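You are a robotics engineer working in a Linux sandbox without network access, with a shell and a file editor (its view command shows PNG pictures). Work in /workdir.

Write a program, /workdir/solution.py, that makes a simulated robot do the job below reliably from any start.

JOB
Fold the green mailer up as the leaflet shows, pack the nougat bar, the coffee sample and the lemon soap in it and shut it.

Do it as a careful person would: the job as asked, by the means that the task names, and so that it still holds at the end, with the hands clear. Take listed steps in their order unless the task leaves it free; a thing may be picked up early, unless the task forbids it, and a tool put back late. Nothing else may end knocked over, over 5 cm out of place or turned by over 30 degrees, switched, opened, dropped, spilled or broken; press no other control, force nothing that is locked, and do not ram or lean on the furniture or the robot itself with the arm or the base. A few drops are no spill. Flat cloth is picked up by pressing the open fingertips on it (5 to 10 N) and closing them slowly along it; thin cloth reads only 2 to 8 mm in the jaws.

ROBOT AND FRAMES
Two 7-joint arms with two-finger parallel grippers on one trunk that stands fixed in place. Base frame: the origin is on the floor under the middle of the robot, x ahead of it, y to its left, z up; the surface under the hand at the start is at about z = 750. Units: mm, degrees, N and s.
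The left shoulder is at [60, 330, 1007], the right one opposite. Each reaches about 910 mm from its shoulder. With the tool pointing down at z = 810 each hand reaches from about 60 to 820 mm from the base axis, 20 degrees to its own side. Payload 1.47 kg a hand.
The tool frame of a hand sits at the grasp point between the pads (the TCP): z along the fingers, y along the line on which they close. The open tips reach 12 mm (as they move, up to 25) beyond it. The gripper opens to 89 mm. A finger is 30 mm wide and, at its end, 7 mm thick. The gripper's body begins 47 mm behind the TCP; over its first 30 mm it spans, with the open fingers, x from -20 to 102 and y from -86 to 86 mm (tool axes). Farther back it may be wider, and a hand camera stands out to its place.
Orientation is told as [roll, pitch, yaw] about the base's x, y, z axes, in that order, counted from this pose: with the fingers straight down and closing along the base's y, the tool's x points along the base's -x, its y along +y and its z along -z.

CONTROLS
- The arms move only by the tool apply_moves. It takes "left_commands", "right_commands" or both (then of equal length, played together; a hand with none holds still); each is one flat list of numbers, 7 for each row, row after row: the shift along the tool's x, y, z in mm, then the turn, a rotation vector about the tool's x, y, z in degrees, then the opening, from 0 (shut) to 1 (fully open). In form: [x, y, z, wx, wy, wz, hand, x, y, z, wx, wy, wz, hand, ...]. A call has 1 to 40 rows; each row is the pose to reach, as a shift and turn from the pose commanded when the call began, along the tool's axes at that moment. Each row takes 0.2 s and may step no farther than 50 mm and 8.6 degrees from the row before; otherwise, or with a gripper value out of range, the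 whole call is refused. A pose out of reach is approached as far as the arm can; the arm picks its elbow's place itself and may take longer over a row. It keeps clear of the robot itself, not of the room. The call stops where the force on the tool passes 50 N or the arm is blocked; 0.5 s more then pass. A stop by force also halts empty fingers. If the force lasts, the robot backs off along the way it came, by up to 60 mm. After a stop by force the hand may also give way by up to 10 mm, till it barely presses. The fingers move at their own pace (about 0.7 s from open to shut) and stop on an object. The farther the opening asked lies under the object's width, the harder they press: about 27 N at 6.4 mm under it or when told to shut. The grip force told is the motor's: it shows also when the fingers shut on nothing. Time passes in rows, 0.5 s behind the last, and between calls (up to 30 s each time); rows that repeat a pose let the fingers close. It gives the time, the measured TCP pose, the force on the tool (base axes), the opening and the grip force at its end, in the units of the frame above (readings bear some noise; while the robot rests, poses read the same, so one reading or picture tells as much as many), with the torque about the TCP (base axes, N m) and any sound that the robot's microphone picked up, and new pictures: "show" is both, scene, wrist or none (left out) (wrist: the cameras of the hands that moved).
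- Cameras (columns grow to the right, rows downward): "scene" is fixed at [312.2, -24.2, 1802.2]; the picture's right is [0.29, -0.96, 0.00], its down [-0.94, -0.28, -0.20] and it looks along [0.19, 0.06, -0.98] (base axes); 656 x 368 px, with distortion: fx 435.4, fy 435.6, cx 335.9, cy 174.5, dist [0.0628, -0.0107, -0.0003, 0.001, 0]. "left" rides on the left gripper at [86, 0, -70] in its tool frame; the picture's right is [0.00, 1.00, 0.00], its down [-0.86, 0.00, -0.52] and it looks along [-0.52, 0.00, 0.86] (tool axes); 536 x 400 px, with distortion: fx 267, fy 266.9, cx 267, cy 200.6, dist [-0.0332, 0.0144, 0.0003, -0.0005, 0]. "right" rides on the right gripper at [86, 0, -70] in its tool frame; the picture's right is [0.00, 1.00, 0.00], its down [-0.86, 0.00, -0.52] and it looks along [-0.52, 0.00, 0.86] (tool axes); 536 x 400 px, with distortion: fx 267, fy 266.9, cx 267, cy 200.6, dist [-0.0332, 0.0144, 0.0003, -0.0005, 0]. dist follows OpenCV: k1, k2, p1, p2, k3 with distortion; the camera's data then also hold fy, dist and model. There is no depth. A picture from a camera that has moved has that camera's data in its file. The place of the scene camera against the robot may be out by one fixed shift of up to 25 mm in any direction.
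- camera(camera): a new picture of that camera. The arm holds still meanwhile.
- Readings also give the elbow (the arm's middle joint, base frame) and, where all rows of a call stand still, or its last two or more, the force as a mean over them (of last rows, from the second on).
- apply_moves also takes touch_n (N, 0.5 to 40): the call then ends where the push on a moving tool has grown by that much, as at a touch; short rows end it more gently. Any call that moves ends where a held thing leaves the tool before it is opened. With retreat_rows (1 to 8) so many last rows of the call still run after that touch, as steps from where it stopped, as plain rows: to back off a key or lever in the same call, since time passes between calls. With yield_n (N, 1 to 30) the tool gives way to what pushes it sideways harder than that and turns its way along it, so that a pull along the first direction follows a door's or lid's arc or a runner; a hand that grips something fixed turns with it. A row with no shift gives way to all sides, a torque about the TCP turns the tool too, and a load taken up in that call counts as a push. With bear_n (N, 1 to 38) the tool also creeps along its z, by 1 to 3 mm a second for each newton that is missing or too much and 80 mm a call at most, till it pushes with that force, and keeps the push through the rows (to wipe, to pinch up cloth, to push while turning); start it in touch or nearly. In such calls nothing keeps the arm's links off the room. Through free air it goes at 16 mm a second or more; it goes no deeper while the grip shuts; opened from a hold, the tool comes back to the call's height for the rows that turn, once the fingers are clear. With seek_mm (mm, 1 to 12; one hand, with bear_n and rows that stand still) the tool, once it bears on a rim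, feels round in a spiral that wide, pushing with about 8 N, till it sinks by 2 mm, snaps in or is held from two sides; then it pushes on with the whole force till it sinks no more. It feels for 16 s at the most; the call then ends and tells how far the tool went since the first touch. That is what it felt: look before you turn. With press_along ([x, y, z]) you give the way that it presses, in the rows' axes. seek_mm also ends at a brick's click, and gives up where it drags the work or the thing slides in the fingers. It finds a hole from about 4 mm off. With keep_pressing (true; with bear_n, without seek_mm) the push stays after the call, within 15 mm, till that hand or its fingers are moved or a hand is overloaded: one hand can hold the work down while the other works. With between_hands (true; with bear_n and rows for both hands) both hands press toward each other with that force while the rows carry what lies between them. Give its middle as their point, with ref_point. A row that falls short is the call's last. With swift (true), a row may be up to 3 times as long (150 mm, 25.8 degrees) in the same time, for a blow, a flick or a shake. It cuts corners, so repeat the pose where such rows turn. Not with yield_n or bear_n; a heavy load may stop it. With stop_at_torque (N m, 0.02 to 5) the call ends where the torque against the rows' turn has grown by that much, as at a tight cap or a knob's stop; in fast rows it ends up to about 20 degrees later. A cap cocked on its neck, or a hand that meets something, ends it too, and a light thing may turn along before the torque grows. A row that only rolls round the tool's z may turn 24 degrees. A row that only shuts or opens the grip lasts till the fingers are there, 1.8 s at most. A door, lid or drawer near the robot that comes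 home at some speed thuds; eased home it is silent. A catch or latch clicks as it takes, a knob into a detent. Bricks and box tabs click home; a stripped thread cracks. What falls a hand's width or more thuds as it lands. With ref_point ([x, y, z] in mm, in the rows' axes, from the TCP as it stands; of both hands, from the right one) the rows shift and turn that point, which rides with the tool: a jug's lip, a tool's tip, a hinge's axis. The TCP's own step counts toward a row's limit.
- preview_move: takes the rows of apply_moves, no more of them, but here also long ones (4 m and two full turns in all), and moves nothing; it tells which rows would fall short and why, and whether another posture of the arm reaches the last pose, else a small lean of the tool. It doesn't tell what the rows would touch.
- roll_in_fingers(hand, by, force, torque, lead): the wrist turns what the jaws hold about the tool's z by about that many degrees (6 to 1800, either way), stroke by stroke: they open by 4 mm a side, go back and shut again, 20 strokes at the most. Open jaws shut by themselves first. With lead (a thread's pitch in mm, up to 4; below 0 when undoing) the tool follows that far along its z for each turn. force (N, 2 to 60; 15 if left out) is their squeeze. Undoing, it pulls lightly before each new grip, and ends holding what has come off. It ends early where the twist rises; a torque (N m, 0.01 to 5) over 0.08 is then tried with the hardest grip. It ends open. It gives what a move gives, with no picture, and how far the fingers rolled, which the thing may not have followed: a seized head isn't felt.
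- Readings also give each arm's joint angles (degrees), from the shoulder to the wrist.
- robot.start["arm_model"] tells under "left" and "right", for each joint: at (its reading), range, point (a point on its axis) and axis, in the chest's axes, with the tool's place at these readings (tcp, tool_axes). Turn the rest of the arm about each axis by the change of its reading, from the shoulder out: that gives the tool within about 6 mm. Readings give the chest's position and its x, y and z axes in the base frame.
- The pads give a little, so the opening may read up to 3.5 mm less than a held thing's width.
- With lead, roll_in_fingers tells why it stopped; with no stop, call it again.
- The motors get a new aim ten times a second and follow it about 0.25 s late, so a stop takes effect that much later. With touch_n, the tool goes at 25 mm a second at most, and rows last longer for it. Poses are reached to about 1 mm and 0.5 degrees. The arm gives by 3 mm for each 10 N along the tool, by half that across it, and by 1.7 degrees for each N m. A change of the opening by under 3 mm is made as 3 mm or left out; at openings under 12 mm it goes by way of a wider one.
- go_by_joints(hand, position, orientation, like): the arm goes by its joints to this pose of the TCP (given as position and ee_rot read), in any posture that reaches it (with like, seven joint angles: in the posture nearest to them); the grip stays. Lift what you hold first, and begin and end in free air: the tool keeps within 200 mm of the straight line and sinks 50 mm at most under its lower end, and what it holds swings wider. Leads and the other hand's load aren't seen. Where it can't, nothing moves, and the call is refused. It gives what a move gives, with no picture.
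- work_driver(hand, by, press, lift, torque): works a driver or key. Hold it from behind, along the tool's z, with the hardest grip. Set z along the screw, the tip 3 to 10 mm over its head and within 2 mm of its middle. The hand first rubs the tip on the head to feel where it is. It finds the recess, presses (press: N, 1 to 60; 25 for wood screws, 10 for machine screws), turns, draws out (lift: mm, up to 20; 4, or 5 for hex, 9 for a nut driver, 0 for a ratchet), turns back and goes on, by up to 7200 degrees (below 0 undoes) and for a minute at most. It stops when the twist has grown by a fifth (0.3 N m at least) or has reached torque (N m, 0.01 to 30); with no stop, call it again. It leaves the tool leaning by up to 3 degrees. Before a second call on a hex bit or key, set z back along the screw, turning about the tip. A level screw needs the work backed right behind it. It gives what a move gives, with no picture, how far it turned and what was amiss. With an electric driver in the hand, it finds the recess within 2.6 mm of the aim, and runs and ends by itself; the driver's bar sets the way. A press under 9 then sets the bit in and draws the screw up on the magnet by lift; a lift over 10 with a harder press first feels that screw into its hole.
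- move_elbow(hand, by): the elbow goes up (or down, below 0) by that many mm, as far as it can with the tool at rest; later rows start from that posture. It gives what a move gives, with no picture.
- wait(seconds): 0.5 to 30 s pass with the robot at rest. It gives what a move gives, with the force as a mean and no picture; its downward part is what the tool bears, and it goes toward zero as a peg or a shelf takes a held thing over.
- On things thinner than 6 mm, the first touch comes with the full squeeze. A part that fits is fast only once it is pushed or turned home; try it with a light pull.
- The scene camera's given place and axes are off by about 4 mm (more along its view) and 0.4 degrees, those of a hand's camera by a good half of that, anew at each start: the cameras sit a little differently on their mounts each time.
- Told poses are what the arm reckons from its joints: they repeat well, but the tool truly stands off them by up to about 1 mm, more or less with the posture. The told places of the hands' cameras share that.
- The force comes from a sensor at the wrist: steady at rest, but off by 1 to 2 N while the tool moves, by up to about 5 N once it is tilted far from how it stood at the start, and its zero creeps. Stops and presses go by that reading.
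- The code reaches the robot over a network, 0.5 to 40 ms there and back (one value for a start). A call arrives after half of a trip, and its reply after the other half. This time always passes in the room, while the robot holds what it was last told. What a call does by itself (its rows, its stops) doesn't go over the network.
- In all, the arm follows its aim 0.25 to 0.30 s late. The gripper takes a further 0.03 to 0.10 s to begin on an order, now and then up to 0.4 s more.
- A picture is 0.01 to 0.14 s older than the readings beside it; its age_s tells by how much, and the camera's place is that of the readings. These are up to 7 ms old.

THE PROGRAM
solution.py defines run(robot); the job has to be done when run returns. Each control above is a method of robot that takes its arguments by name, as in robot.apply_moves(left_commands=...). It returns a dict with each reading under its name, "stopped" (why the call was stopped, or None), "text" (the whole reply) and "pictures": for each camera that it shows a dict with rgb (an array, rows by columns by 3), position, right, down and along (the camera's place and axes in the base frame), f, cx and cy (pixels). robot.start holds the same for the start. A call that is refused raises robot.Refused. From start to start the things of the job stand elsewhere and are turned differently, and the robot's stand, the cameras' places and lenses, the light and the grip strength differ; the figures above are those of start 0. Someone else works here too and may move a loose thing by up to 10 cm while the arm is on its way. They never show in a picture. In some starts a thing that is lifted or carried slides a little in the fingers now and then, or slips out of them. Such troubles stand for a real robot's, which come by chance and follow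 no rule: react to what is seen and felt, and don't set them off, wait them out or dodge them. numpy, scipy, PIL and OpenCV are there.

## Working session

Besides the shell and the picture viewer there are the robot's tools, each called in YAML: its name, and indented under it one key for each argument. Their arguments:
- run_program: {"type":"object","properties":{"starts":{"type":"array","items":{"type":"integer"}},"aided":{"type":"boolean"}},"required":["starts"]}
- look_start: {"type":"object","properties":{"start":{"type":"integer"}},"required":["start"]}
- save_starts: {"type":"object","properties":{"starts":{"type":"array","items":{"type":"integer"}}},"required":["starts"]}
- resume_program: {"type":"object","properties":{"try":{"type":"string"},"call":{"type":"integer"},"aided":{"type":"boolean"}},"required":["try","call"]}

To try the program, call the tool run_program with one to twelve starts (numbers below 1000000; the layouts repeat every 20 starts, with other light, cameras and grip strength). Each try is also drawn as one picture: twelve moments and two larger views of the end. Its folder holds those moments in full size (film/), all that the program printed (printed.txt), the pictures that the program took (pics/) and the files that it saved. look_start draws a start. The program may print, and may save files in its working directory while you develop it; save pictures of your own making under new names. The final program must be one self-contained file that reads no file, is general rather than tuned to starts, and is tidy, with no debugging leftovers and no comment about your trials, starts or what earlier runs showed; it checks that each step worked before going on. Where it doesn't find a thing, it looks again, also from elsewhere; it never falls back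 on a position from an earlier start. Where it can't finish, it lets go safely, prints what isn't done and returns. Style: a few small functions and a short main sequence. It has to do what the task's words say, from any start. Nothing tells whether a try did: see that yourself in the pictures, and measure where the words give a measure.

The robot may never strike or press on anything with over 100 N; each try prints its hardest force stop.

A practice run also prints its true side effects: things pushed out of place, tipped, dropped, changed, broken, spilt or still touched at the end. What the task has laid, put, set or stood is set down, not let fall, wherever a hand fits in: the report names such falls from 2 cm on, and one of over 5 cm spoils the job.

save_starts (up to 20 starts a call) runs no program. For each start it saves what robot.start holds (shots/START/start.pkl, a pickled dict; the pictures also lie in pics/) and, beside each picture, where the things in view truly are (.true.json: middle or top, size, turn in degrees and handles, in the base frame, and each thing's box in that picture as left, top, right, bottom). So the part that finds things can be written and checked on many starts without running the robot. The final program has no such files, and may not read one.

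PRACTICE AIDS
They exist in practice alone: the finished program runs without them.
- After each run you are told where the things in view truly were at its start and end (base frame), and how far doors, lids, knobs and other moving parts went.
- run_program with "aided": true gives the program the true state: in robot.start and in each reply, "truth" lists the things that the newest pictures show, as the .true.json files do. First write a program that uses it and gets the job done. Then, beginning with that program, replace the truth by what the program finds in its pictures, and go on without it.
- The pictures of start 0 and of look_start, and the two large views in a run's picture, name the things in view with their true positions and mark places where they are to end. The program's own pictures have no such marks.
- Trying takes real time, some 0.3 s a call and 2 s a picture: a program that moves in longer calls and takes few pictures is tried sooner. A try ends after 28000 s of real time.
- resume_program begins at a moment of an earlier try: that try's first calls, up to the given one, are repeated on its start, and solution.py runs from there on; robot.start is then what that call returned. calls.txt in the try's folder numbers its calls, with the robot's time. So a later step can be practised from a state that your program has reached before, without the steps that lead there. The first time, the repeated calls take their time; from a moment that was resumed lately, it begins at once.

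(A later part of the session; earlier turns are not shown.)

```bash
cd /workdir && wc -l dev/core.py dev/geo.py dev/dbg.py dev/see.py dev/prim.py dev/lid.py dev/shut.py dev/flow.py dev/e14.py dev/mock.py && cat dev/core.py dev/geo.py dev/dbg.py
```

```text
  177 dev/core.py
   25 dev/geo.py
   71 dev/dbg.py
  207 dev/see.py
  181 dev/prim.py
   75 dev/lid.py
   27 dev/shut.py
  156 dev/flow.py
    5 dev/e14.py
   77 dev/mock.py
 1001 total
import re

import cv2
import numpy as np
from scipy.spatial.transform import Rotation as Rot

UP = np.array([0., 0., 1.])
DOWN_AXES = np.diag([-1., 1., -1.])
FULL = 88.8
TABLE = 750.


class Failed(Exception):
    """A step that could not be done."""


def turn(*rotvec):
    return Rot.from_rotvec(rotvec, degrees=True).as_matrix()


def attitude(A):
    """Heading of the camera side and lean of the top, for tool axes in a hand's own frame."""
    top = -A[:, 2]
    lean = top[:2] * np.degrees(np.arccos(min(1, top[2]))) / max(np.hypot(*top[:2]), 1e-9)
    x = turn(lean[1], -lean[0], 0) @ A[:, 0]
    return np.degrees(np.arctan2(x[1], x[0])), lean


def tilted(cam, *turns):
    """The cam and lean of a tool that points down and is then turned by each rotation vector in order."""
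    A = turn(0, 0, cam) @ np.diag([1., -1., -1.])
    for rotvec in turns:
        A = turn(*rotvec) @ A
    heading, lean = attitude(A)
    return dict(cam=cam + (heading - cam + 180) % 360 - 180, lean=list(lean))


def tip_length(grip):
    """How far the fingertips reach beyond the TCP."""
    return np.interp(grip * FULL, [0, 8, 18, 31, 44, 58, 71.3, 80, 89],
                     [24.5, 25, 25.2, 24.8, 23.8, 21.6, 18.4, 15.7, 12])


def on_tip(point, grip):
    """Tool coordinates of a fingertip point: (x, which finger: -1, 1, or 0 for midway)."""
    return np.array([point[0], point[1] * (grip * FULL / 2 + 3.2), tip_length(grip)])


class Hand:
    """One arm, steered in the mailer's frame (u to the hand's own side, v toward the lid, z above the table).

    A pose is a place for a point of the fingertips, the heading of the camera side (0 outward, 90 toward
    the lid), the lean of the tool's top toward u and v, and the grip.
    """

    def __init__(self, rig, name):
        self.rig, self.name, self.side = rig, name, 1 if name == 'right' else -1
        self.mirror = np.diag([self.side, 1., 1.])
        self.flip = np.diag([1., self.side, 1.])
        self.grip = min(1., self.read('opening') / FULL)
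        self.rows, self.aim, self.unsure, self.holding = [], None, True, False

    def read(self, what):
        return np.array(self.rig.last[f'{self.name}_{what}'], float)

    def pose(self):
        return self.read('position'), Rot.from_euler('xyz', self.read('ee_rot'), degrees=True).as_matrix() @ DOWN_AXES

    def own(self, x, y, z=TABLE):
        """A point of the base frame in this hand's frame."""
        return self.mirror @ self.rig.axes.T @ ([x, y, z] - self.rig.origin)

    def force(self):
        return self.mirror @ self.rig.axes.T @ self.read('ft_force')

    def find_aim(self):
        """After a stop or a press, reckons the commanded pose: where the hand would stand without its load."""
        p, R = self.pose()
        force = R.T @ self.read('ft_force')
        self.unsure = np.linalg.norm(force) > 3
        self.aim = p - self.unsure * R @ (force * [.15, .15, .3]), R

    def state(self, p, R, grip, point):
        A = self.mirror @ self.rig.axes.T @ R @ self.flip
        at = self.mirror @ self.rig.axes.T @ (p - self.rig.origin) + A @ on_tip(point, grip)
        cam, lean = attitude(A)
        cut = -70 - self.side * self.rig.shape['heading']
        return np.r_[at, (cam - cut) % 360 + cut, lean]

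    def tip(self, point=(0, 0)):
        return self.state(*self.pose(), self.read('opening') / FULL, point)[:3]

    def placed(self, q, grip, point):
        A = turn(-q[5], q[4], 0) @ turn(0, 0, q[3]) @ np.diag([1., -1., -1.])
        p = q[:3] - A @ on_tip(point, grip)
        return self.rig.origin + self.rig.axes @ self.mirror @ p, self.rig.axes @ self.mirror @ A @ self.flip

    def to(self, at=None, by=(0, 0, 0), cam=None, lean=None, grip=None, point=(0, 0), step=35, swing=7.5, rows=1):
        """Queues a straight move; what is left out stays as it is."""
        if self.unsure and not self.rows:
            self.find_aim()
        p, R, grip0 = self.rows[-1] if self.rows else (*self.aim, self.grip)
        grip = grip0 if grip is None else grip
        a = self.state(p, R, grip0, point)
        b = a.copy()
        for i, x in enumerate([*(at or [None] * 3), cam, *(lean or [None] * 2)]):
            b[i] = a[i] if x is None else x
        b[:3] += by
        angle = np.linalg.norm(b[3:] - a[3:])
        n = int(np.ceil(max(rows, np.linalg.norm(b[:3] - a[:3]) / step, angle / swing) - 1e-6))
        for k in np.arange(1, n + 1) / n:
            between = grip0 + k * (grip - grip0)
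            self.rows.append((*self.placed(a + k * (b - a), between, point), between))
        return self

    def go(self, press=None, **options):
        if press is not None:
            options['press_along'] = (self.aim[1].T @ self.rig.axes @ self.mirror @ press / np.linalg.norm(press)).tolist()
        return self.rig.play(**options)

    def bridge(self, row):
        """Three rows from where the hand stopped to a row of its way."""
        (p0, R0), (p, R, grip) = self.aim, row
        rest = Rot.from_matrix(R0.T @ R).as_rotvec(degrees=True)
        return [(p0 + k * (p - p0), R0 @ turn(*k * rest), grip) for k in (1 / 3, 2 / 3, 1)]

    def commands(self, rows):
        p0, R0 = self.aim
        return [float(x) for p, R, grip in rows
                for x in (*R0.T @ (p - p0), *Rot.from_matrix(R0.T @ R).as_rotvec(degrees=True), np.clip(grip, 0, 1))]


class Rig:
    """Both hands and the mailer's frame."""

    def __init__(self, robot):
        self.robot, self.last, self.clicks = robot, robot.start, 0
        self.shape = dict(x=450., y=0., heading=0.)
        self.mounts = {name: np.r_[np.zeros(6), .5] for name in ('left', 'right', 'scene')}
        self.left, self.right = Hand(self, 'left'), Hand(self, 'right')
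        self.hands = self.left, self.right

    @property
    def origin(self):
        return np.array([self.shape['x'], self.shape['y'], TABLE])

    @property
    def axes(self):
        return turn(0, 0, self.shape['heading'] - 90)

    def view(self, camera):
        return View(camera, self.robot.camera(camera=camera)['pictures'][camera])

    def play(self, **options):
        """Runs the queued rows of both hands; tells why they ended early, if they did."""
        todo = {h: h.rows for h in self.hands if h.rows}
        n, i = max(map(len, todo.values())), 0
        for h in todo:
            todo[h], h.rows = h.rows + h.rows[-1:] * (n - len(h.rows)), []
        while i < n:
            rows = {h: todo[h][i:i + 40] for h in todo}
            self.last = self.robot.apply_moves(**{h.name + '_commands': h.commands(rows[h]) for h in rows}, **options)
            self.clicks += self.last['text'].count('click')
            why = self.last['stopped'] or ('out of reach' if 'out of reach' in self.last['text'] else None)
            for h in rows:
                *h.aim, h.grip = rows[h][-1]
                if why or 'bear_n' in options or h.unsure:
                    h.find_aim()
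                    h.unsure |= 'keep_pressing' in options
            if why and 'left the tool' in why and not any(h.holding for h in rows):
                i += int(re.search(r'row (\d+)', why).group(1))
                todo = {h: h.bridge(todo[h][min(i, n) - 1]) + todo[h][i:] for h in todo}
                n, i = max(map(len, todo.values())), 0
            elif why:
                return why
            else:
                i += 40
from scipy.spatial import cKDTree
def tipz(op): return float(np.interp(op,[0,8,18,31,44,58,71.3,80,89],[24.5,25,25.2,24.8,23.8,21.6,18.4,15.7,12]))
def _box(x,y,z,s=7):
    g=[np.linspace(a,c,max(2,int(abs(c-a)/s)+1)) for a,c in(x,y,z)]
    G=np.stack(np.meshgrid(*g,indexing='ij'),-1); m=np.ones(G.shape[:3],bool); m[1:-1,1:-1,1:-1]=False
    return G[m]
_GC={}
def gripper_points(op):
    op=round(op/4)*4
    if op in _GC: return _GC[op]
    t=tipz(op); h=op/2; P=[]
    ey,ez=np.interp(op,[0,44,89],[52,72,86]),np.interp(op,[0,44,89],[-38,-50,-68])
    for s in(1,-1):
        P+=[_box((-15,15),(s*h,s*(h+6.5)),(t-12,t),4),_box((-15,15),(s*h,s*(h+12.5)),(t-38,t-12),5),_box((-15,15),(s*h,s*(h+16)),(t-52,t-38))]
        for k in np.linspace(0,1,8): P.append(np.array([[x,s*((h+16)*(1-k)+ey*k),(t-44)*(1-k)+ez*k] for x in(-7,7)]))
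        for k in np.linspace(0,1,6): P.append(np.array([[x,s*(50*(1-k)+ey*k),-85*(1-k)+ez*k] for x in(-7,7)]))
    for z in np.arange(-44,-151,-9):
        k=(-z-44)/106; P.append(_box((-22-16*k,30+8*k),(-54+8*k*k,54-8*k*k),(z,z)) if z==-44 else _box((-22-16*k,30+8*k),(-54+8*k*k,54-8*k*k),(z,z-1),9))
    a=np.linspace(0,2*np.pi,28)
    for z in np.arange(-150,-290,-12): r=39 if z>-190 else 48; P.append(np.c_[r*np.cos(a),r*np.sin(a),z+0*a])
    P+=[_box((72,108),(-16,16),(-100,-62)),_box((-55,-25),(-28,28),(-120,-84)),np.linspace([38,0,-122],[80,0,-92],8)]
    _GC[op]=np.vstack(P); return _GC[op]
def cloud(p,R,g): return p+gripper_points(g*88.8)@R.T
def gap(a,c):
    return cKDTree(cloud(*a)).query(cloud(*c),distance_upper_bound=80)[0].min()

# ---- dev only
import builtins
np.set_printoptions(suppress=True,linewidth=200)
_L=open('log.txt','w')
def print(*a): builtins.print(*a,file=_L,flush=True)
_T={}
def truth(g):
    for t in g.last.get('truth',[]): _T[t['name']]=t
    return {t['name'] for t in g.last.get('truth',[])}
def true_frame(g):
    truth(g); m=_T['green mailer']; g.shape.update(x=m['centre'][0],y=m['centre'][1],heading=(m['yaw']+270)%360-180)
def ang(n): return _T['green mailer '+n]['now']
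def f3(a,d=0): return ' '.join(f'{x:.{d}f}' for x in a)
def log(g,tag='',hands='lr',point=(0,0)):
    r=g.last; o=f'{tag:8s}{r["clock"]:.0f}s'; seen=truth(g)
    for h in g.hands:
        if h.name[0] in hands: o+=f' |{h.name[0]} {f3(h.tip(point),1)} F {f3(h.force(),1)}'
    d=gap(*[(*h.pose(),h.read('opening')/FULL) for h in g.hands])
    if d<25: o+=f' GAP{d:.0f}'
    o+=' | '+' '.join(''.join(w[0] for w in k[13:].split())+f'={t["now"]:.0f}'+('' if k in seen else '?') for k,t in sorted(_T.items()) if 'now' in t and abs(t['now'])>1.5)
    m=_T.get('green mailer')
    if m:
        c=g.axes.T@(np.array(m['centre'])-g.origin); y=(m['yaw']+90-g.shape['heading']+180)%360-180
        if np.hypot(*c[:2])>1.5 or abs(y)>.9 or m['tilt']>.9 or c[2]>2.5: o+=f' BOX {f3(c)} y{y:.0f} t{m["tilt"]:.0f}'
    if r.get('stopped'): o+=' STOP:'+r['stopped'][11:60].replace('the force on the tool changed by as much as was asked','touch')
    print(o,' '.join(l for l in r['text'].split('\n') if 'reach' in l or 'sound' in l or 'clear' in l or 'heard' in l)[:200])
def snap(g,c='scene'):
    r=g.robot.camera(camera=c)
    if 'truth' in r: g.last['truth']=r['truth']; truth(g)
    return r
def wait(g,s): g.last=g.robot.wait(seconds=s)
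class Abort(Exception): pass
def run(robot):
    try: main(robot)
    except Abort: pass
_play=Rig.play
def _play2(g,**k):
    w=_play(g,**k); truth(g)
    if w and 'changed by as much' not in w:
        import sys; f=sys._getframe(1)
        while f.f_code.co_name in('go',): f=f.f_back
        print('!!',f.f_code.co_name,f.f_lineno,g.last['clock'],w[:110],[l for l in g.last['text'].split('\n') if 'reach' in l or 'joint' in l]); log(g,'abort'); snap(g,'left'); snap(g,'right'); raise Abort
    return w
Rig.play=_play2
def tabs(g,h,t):
    s=h.name
    a=[_T.get('green mailer '+n,{}).get('now',0) for n in(s+' outer wall',s+' wall top',s+' inner wall','front wall','back wall',s+' front ear',s+' back ear')]
    c=np.radians(np.cumsum(a[:3])); L=np.array([58.2,6.6,58.4])
    print(t,f3(h.tip(),1),'F',f3(h.force(),1),'op',h.read('opening'),h.read('finger_force'),a,'tab %.2f %.2f'%(93.2+L@np.cos(c),1.5+L@np.sin(c)),'CLICK'*g.last['text'].count('click'))
def look(g,tag,h,point=(0,0)):
    s=truth(g); w='green mailer '+h.name+' lid wing'
    if not _T: return
    m=_T['green mailer']; c=g.axes.T@(np.array(m['centre'])-g.origin); y=(m['yaw']+90-g.shape['heading']+180)%360-180
    o=' '.join(''.join(w[0] for w in k[13:].split())+f'={t["now"]:.0f}'+('' if k in s else '?') for k,t in sorted(_T.items()) if 'now' in t and ('lid' in k or 'tuck' in k or 'front wall' in k or 'back wall' in k))
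    print(tag,f'{g.last["clock"]:.0f}s',f3(h.tip(point)),'F',f3(h.force(),1),'op',h.read('opening'),o,'BOX',f3(c),f'y{y:.0f} t{m["tilt"]}',' '.join(l for l in g.last['text'].split('\n') if 'heard' in l))

def _view(g,c): return View(c,snap(g,c)['pictures'][c])
Rig.view=_view
def short(k): return ''.join(w[0] for w in k.split())
TN={'front':'front wall','back':'back wall','tuck':'tuck flap'}
for _s in('left','right'): TN.update({_s+' outer':_s+' outer wall',_s+' inner':_s+' inner wall',_s+' top':_s+' wall top',_s+' wing':_s+' lid wing'})
def seen(g,tag,doubt,count,ratio):
    m=_T.get('green mailer'); s=g.shape; o=f'SEE {tag} {g.last["clock"]:.0f}s n{count} r{ratio:.3f} at {s["x"]:.0f} {s["y"]:.0f} {s["heading"]:.1f}'
    if m: o+=f' err {s["x"]-m["centre"][0]:.1f} {s["y"]-m["centre"][1]:.1f} {(s["heading"]-m["yaw"]+90)%360-180:.1f}'
    o+=f' sd {doubt["x"]:.1f} {doubt["y"]:.1f} |'
    for k in doubt:
        if k in PANELS:
            t=_T.get('green mailer '+TN.get(k,k)); o+=f' {short(k)}={s[k]:.0f}~{doubt[k]:.0f}'+(f'({t["now"]:.0f})' if t else '')
    print(o); _SH.append((g.last['clock'],dict(s),dict(g.mounts))); import pickle; pickle.dump(_SH,open('shapes.pkl','wb'))
_SH=[]
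```

```bash
cd /workdir && cat dev/prim.py dev/lid.py dev/shut.py
```

```text
NOSE = (15, 0)      # the edge of the fingertips on the camera's side
HEEL = (-15, 0)
FIRST, SECOND = (15, 1), (15, -1)


def hold(h, u, v, cam, lean=(0, 0), grip=1., force=25, point=(0, 0), z=3, high=90):
    """Comes down from above and keeps the card pressed on the table."""
    h.to((u, v, high), cam=cam, lean=lean, grip=grip, point=point).to((u, v, z + 6), point=point).go()
    h.to(by=(0, 0, -12), step=2).go(touch_n=2)
    h.to(rows=6).go(press=-UP, bear_n=force, keep_pressing=True)


def let_go(h, z=90):
    h.to(by=(0, 0, 8), step=4).to((None, None, z)).go()


def lift_edge(h, edge, cam, grip=.5, push=4):
    """Raises a flat edge a little: one finger lifts it by friction, the other then takes it over lower down."""
    g = h.rig
    d = np.array([np.cos(np.radians(cam)), np.sin(np.radians(cam)), 0])
    e = np.cross(d, UP)
    w = grip * FULL / 2 + 3.2
    start = np.r_[edge, 0] + w * e - 9 * d
    roll = np.degrees(np.arcsin(5.5 / w)) * -e[:2]
    h.to([*start[:2], 60], cam=cam + 7, lean=(0, 0), grip=grip, point=FIRST).to([*start[:2], 6], point=FIRST).go()
    h.to(by=(0, 0, -11), step=2).go(touch_n=2)
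    while h.force() @ d > -2.5 and (h.tip(FIRST) - start) @ d < 20:
        h.to(rows=3).go(press=d, bear_n=push)
    log(g,'edge',h.name[0],FIRST)
    h.to(by=13 * UP, lean=list(roll), point=FIRST, step=2, swing=3).go(press=d, bear_n=push)
    h.to(cam=cam, point=FIRST, swing=3).to(cam=cam - 7, point=SECOND, swing=3).go(press=d, bear_n=push); log(g,'second',h.name[0],SECOND)
    return d, roll


def scoop(h, edge, cam):
    d, roll = lift_edge(h, edge, cam)
    h.to(by=15 * UP + 4 * d, lean=list(roll - 25 * d[:2]), point=SECOND, step=2, swing=3).go(press=d, bear_n=4)
    h.to(by=5 * UP + 2 * d, cam=cam, lean=list(-45 * d[:2]), point=SECOND, swing=3).go(); log(h.rig,'flat',h.name[0],NOSE)


def around(v0, sense, radius, angle, off=1.5):
    """(v, z) of a point on the outer face of a wall that rises from the crease at v0."""
    c, s = np.cos(np.radians(angle)), np.sin(np.radians(angle))
    return v0 + sense * (radius * c + off * s), 1.5 + radius * s - off * c


def crease_back(a, b):
    """Lifts the base against the held back wall, then lays it down again onto the waiting fingers."""
    g = a.rig
    hold(b, 0, 106, 90, lean=(0, 12), force=20, point=NOSE); log(g,'hold')
    scoop(a, (0, -114), 90)
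    a.to((0, -100, 26), point=NOSE, step=4)
    for t in (15, 30, 45, 60, 72, 85):
        a.to((0, *around(59, -1, 150, t)), point=NOSE, step=10)
    a.go(); log(g,'tilt','lr',NOSE)
    for t in (70, 50, 30):
        a.to((0, *around(59, -1, 150, t)), point=NOSE, step=20)
    a.to((55, -100, 23), grip=.3, point=NOSE, step=20).go(); log(g,'down','lr',NOSE)
    let_go(b, 70); log(g,'free')
    b.to((40, *around(59, -1, 48, 60, -3)), lean=(0, 0), grip=.7, point=HEEL)
    for t in (45, 30, 15):
        b.to((40, *around(59, -1, 48, t, -2)), point=HEEL, step=6)
    b.go(); log(g,'rock')
    b.to((40, 12, 0), point=HEEL, step=3).go(touch_n=12); log(g,'rock')
    b.to(rows=6).go(press=-UP, bear_n=30, keep_pressing=True); log(g,'hold')


def flatten(h, sense, point):
    """Bears on a wall that leans inward until it lies nearly flat, and keeps it there."""
    g = h.rig
    for force in (22, 26, 30, 33, 36, 36, 36, 36, 36, 36, 36, 36):
        h.to(rows=6).go(press=np.array([0, -.45 * sense, -1]), bear_n=force); log(g,'press',h.name[0],point)
        if h.tip(point)[2] < (18 if sense > 0 else 20):
            break
    h.to(rows=4).go(press=-UP, bear_n=16, keep_pressing=True); log(g,'keep',h.name[0],point)


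def raise_front(a):
    g = a.rig
    a.to((56, -82, 25), point=NOSE, step=3)
    for t in (70, 90, 105):
        a.to((54, *around(-59, -1, 42, t)), lean=(4, -40), point=NOSE, step=5)
    a.to((52, *around(-59, -1, 38, 120, 5)), lean=(0, -45), grip=.4, point=HEEL, step=5)
    a.to((52, *around(-59, -1, 45, 133)), lean=(0, -50), point=HEEL, step=3).go(); log(g,'front','lr',HEEL)
    flatten(a, -1, HEEL)


def behind(u, radius, angle):
    """Where the middle of the shut fingertips is when they lie against the back wall or the lid from behind."""
    t = np.radians(angle)
    return u, *around(59, 1, radius, angle, 1.5 + 6.5 * np.sin(t) + 15 * abs(np.cos(t)))


def raise_back(b):
    g = b.rig
    b.to(by=(0, 0, 8), step=4).to((60, 40, 110))
    observe(b, front=(150, 12), back=(25, 12), lid=(0, 8))
    b.to((200, 100, 150), cam=180, lean=(30, 0), grip=0)
    b.to((150, *behind(0, 203, 26)[1:]), lean=(75, 0)).to(behind(58, 203, 26), step=20).go(); log(g,'under','lr')
    for t in (40, 55, 70, 85, 100, 110):
        b.to(behind(58, 203, t), step=18)
    b.go(); log(g,'up','lr')
    b.to((45, *around(59, 1, 175, 110, 8)), lean=(30, 15)).to((10, *around(59, 1, 130, 110, 7)), lean=(10, 25))
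    b.to((-45, *around(59, 1, 52, 110, 7)), lean=(6, 30), step=15).go(); log(g,'low','lr')
    for t in (122, 135):
        b.to((-45, *around(59, 1, 52, t, 4)), step=4)
    b.go(); log(g,'back','lr')
    flatten(b, 1, (0, 0))


def release_walls(a, b):
    g = a.rig
    for t in (150, 135, 120, 105, 90):
        a.to((52, *around(-59, -1, 45, t, 1.5 + max(0, 30 * np.sin(np.radians(130 - t))))), point=HEEL, rows=3)
        b.to((-45, *around(59, 1, 50, t, 7)), rows=3)
    a.to(by=(0, -25, 10)).to((140, -110, 130), lean=(10, -20))
    b.to((-30, 125, 40), lean=(15, 30)).to((200, 135, 50), lean=(30, 15)).to((210, 20, 150), cam=90, lean=(10, 0))
    g.play(); log(g,'off')


def fold_ear(h, sense):
    g = h.rig
    u, lean, end, back = (130, 30, 38, -22) if sense > 0 else (122, 20, 32, 8)
    way = [(u, 118, 14, lean, 0), (u, 104, 13, lean, 0), (141, 68, 13, 22, 0), (143, 54, 13, 20, 0), (138, 40, 13, 20, 0),
           (126, 27, 13, 20, 0), (108, 18, 13, 20, 0), (80, 18, 17, 20, back / 2), (62, 27, 21, 18, back), (54, end, 21, 18, back)]
    h.to((190, sense * 115, 50), cam=0, lean=(lean, 0), grip=0)
    for u, v, z, *lean in way:
        h.to((u, sense * v, z), lean=lean, step=7)
    h.go(); log(g,'ear',h.name[0])
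    for u, v, z, *lean in way[-2:5:-1]:
        h.to((u, sense * v, z), lean=lean, step=10)
    h.to((180, sense * 18, 35)).go(); log(g,'off',h.name[0])


def on_flap(outer, inner, radius):
    """(u, z) on the outer face of the inner wall, for the outer wall's angle and the bend of its top."""
    def along(t): return np.array([np.cos(np.radians(t)), np.sin(np.radians(t))])
    return (93.2, 1.5) + 58.2 * along(outer) + 6.6 * along(outer + inner / 2) + radius * along(outer + inner) + 1.5 * along(outer + inner - 90)


def crease_side(h):
    g = h.rig
    lift_edge(h, (213, 0), 180)
    h.to(by=(-4, 0, 8), lean=(0, 0), point=SECOND, step=2, swing=3).go(); log(g,'buckle',h.name[0],SECOND)
    for t in (30, 45, 60, 75, 88):
        u, z = on_flap(0, t, 56) - (0, 11)
        h.to((u, 0 if t > 30 else None, z), cam=180, point=NOSE if t > 30 else SECOND, step=4, swing=3)
    h.go(); log(g,f'fold{t}',h.name[0],NOSE)
    h.to((185, 0, 36), point=NOSE, step=10).to((215, 0, 25), point=NOSE, step=10).to((230, 0, 70), point=NOSE).go(); log(g,'off',h.name[0],NOSE)


def close_side(h):
    g = h.rig
    def pose(lean, back=38): return tilted(90, (back, 0, 0), (0, lean, 0))
    h.to((240, 16, 50), grip=0, **pose(36, 20)).to((222, 16, 16)).to((190, 16, 17), step=8, **pose(42, 22))
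    for i, (outer, inner, lean, width) in enumerate(((0, 62, 45, 0), (8, 78, 45, 0), (25, 80, 50, 30), (45, 80, 54, 58), (62, 82, 54, 62), (78, 85, 45, 59), (86, 95, 33, 57),
                                      (88, 112, 18, 50), (90, 135, 5, 38), (90, 158, 0, 24))):
        u, z = on_flap(outer, inner, 40 if inner < 130 else 35)
        h.to((u - 3.2 * np.cos(np.radians(lean)), 16, z + 3.2 * np.sin(np.radians(lean))), grip=width / FULL, point=(0, INNER), step=6, **pose(lean, 38 if i else 30))
        if i in (0,3,6,9): h.go(); log(g,f'{outer},{inner}',h.name[0],(0,INNER))
    h.to((91, 16, 26), grip=24 / FULL, rows=5).go(); log(g,'near',h.name[0])


def lock_side(h):
    """The fingers pinch the tabs over their slots, then let them drop while the palm bears on the doubled wall."""
    g = h.rig
    clicks = g.clicks
    for force in (22, 22, 28, 28, 34, 34):
        h.to(grip=26 / FULL, rows=2).to(rows=7).go(press=-UP, bear_n=18); tabs(g,h,'palm')
        h.to(rows=4).to(grip=0, rows=3).to(rows=4).go(press=-UP, bear_n=7); tabs(g,h,'pinch')
        h.to(by=(np.clip((h.force()[0] + 4) / 3.2, -3, 3), 0, 0), rows=4).go(press=-UP, bear_n=7); tabs(g,h,'pull')
        if h.read('opening') < 11:
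            h.to(rows=4).to(grip=13 / FULL).to(rows=4).to(grip=20 / FULL, rows=3).go(press=-UP, bear_n=force); tabs(g,h,'open')
            h.to(rows=6).go(press=-UP, bear_n=max(32, force + 4)); tabs(g,h,'home')
        if g.clicks >= clicks + 2:
            break
    h.to(by=(h.force()[0] / 3.2, 0, 0), rows=5).go(press=-UP, bear_n=25, keep_pressing=True); tabs(g,h,'keep')


INNER = -1


def on_lid(u, along, off=0, back=30):
    """A place along the lid from its hinge and off its inner face, while the lid leans so far behind upright."""
    c, s = np.cos(np.radians(back)), np.sin(np.radians(back))
    return u, 59 + along * s - off * c, 59.5 + along * c + off * s


EASY = [12, -32, 0, 126, 0, 85, 12]


def rest(h):
    """Takes the hand up and aside and eases its joints, so that its next job starts from a known posture."""
    g = h.rig
    home = h.own(370, -h.side * max(270, 230 - h.side * g.shape['y']), 1050)
    h.to(list(home), cam=90 - h.side * g.shape['heading'], lean=(0, 0)).go()
    if abs(h.read('joint angles') - EASY).max() > 30:
        g.last = g.robot.go_by_joints(hand=h.name, position=list(h.read('position')), orientation=list(h.read('ee_rot')), like=EASY)
        h.find_aim()


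def hold_wall(h, x, y):
    """Takes the tray by a side wall, which squares it to the hand, and slides it to a new place."""
    g = h.rig
    grasp = dict(at=(90, -5, 36), **tilted(90, (42, 0, 0)))
    h.to(grip=.45, **{**grasp, 'at': (90, -5, 110)}).to(**grasp, step=15).to(grip=0, rows=5).to(rows=2).go(); log(g,'holdwall')
    g.shape.update(x=x, y=y, heading=0)
    h.to(**grasp, step=8, swing=3).go(); log(g,'moved')


def leave_wall(h):
    h.to(grip=.4, rows=3).to(by=(0, 0, 45), step=15).to((150, -10, 130), lean=(0, -20)).go()


def bend_wing(h):
    """Pinches the wing and turns it about its crease, leaning the lid back meanwhile to keep the wrist in reach."""
    g = h.rig
    def pose(bend, back, out=0):
        t, r = np.radians(bend), 24 + .82 * out
        return dict(at=on_lid(81 + r * np.cos(t), 76 + .57 * out, r * np.sin(t), back), point=NOSE,
                    **tilted(180, (0, 55, 0), (0, 0, -bend), (-back, 0, 0)))
    h.to(grip=.7, **pose(0, 27, 80)).to(**pose(0, 27), step=15).to(grip=0, rows=5).to(rows=2).go(); look(g,'pinch',h,NOSE)
    for bend in range(10, 141, 10):
        h.to(**pose(bend, np.interp(bend, (0, 80, 140), (27, 45, 38))), swing=5.5)
        if bend in (40,90,120,140): h.go(); look(g,f'bend{bend}',h,NOSE)
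    for bend in range(125, 79, -15):
        h.to(**pose(bend, np.interp(bend, (80, 110, 140), (35, 41, 38))))
    h.to(grip=.25, rows=3).to(**pose(80, 35, 70), step=15).go(); look(g,'off',h,NOSE)


def bend_tuck(h):
    g = h.rig
    def pose(bend, back, radius=14):
        t = np.radians(bend)
        return dict(at=on_lid(35, 115.6 + radius * np.cos(t), radius * np.sin(t), back), **tilted(180, (bend - back, 0, 0)))
    h.to(by=(0, 0, 70), grip=1).to(**pose(0, 22, 75)).to(**pose(0, 22), step=20)
    h.to(grip=0, rows=6).to(rows=2).go(); look(g,'pinch',h)
    for bend in range(16, 129, 16):
        h.to(**pose(bend, 22 + .42 * bend), swing=5)
        if bend % 32 == 0: h.go(); look(g,f'bend{bend}',h)
    for bend in (112, 96, 80, 64):
        h.to(**pose(bend, 4 + .56 * bend))
    h.to(grip=.4, rows=3).to(**pose(64, 40, 90), step=20).go(); look(g,'off',h)


def squeeze_wing(h):
    """Forks the lid's edge from behind and squeezes the wing nearly flat on the lid, so that it keeps a right angle."""
    g = h.rig
    def pose(u, off, swing, width):
        return dict(at=on_lid(u, 64, off, 27), point=(15, 1), grip=width / FULL, **tilted(180, (0, 55, 0), (0, 0, swing), (-27, 0, 0)))
    h.to(**pose(170, -30, 15, 46)).to(**pose(110, -45, 32, 46)).to(**pose(72, -36, 32, 46), step=15).to(**pose(72, -5, 32, 46), step=6)
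    h.to(**pose(60, -5, 14, 36), swing=3)
    h.to(**pose(47, -5, 0, 30), swing=3, step=6)
    h.to(**pose(47, -5, 0, 11), rows=4).to(rows=3).go(); wait(g,12); look(g,'squeeze',h,(15,1))
    h.to(**pose(50, -5, 0, 34), rows=4).to(**pose(100, -8, 10, 40), step=8).to(**pose(160, -10, 10, 40)).go(); look(g,'off',h,(15,1))


def press_wall(h):
    """Holds the tray down by the top of a side wall, leaning out of the lid's way."""
    hold(h, 90.5, -24, 0, lean=(24, 0), grip=.48, force=25, point=HEEL, z=65, high=130); log(h.rig,'presswall',h.name[0],HEEL)


def shut_lid(h):
    """The rear finger brings the lid down; the front finger bends the tuck flap in behind the front wall."""
    g = h.rig
    rear = (0, -1)
    def ride(slope, along, width, **options):
        return h.to(on_lid(10, along, -1.5 - 3.2 * np.sin(np.radians(slope)), slope - 90), grip=width / FULL, point=rear, **options)
    h.to((10, 153, 250), cam=0, lean=(0, 0), grip=.9, point=rear).to((10, 153, 150), point=rear, step=20).go(); look(g,'astride',h,rear)
    h.to((10, 100, 150), point=rear, step=10).go(); look(g,'fwd',h,rear)
    for slope in (100, 90, 80, 70, 62, 55, 48, 40, 30):
        ride(slope, 95, 76, step=6)
        if slope in (55, 30): h.go(); look(g,f'psi{slope}',h,rear)
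    ride(30, 82, 61, rows=4).go(); look(g,'over',h,rear)
    ride(30, 50, 60, step=5).go(); look(g,'tuck',h,rear)
    ride(24, 50, 60, rows=3).go(); look(g,'24',h,rear)
    ride(17, 50, 61, rows=3).go(); look(g,'17',h,rear)
    ride(10, 65, 72, rows=5).go(); look(g,'10',h,rear)
    ride(3, 95, 60, rows=6).go(); look(g,'3',h,rear)
    ride(-1, 95, 60, step=1.5).to(rows=3).go(); look(g,'home',h,rear)
    h.to(by=(0, 0, 30), step=5).go(); look(g,'up',h,rear)
    h.to(by=(0, 0, 100)).go(); look(g,'up',h,rear)
```

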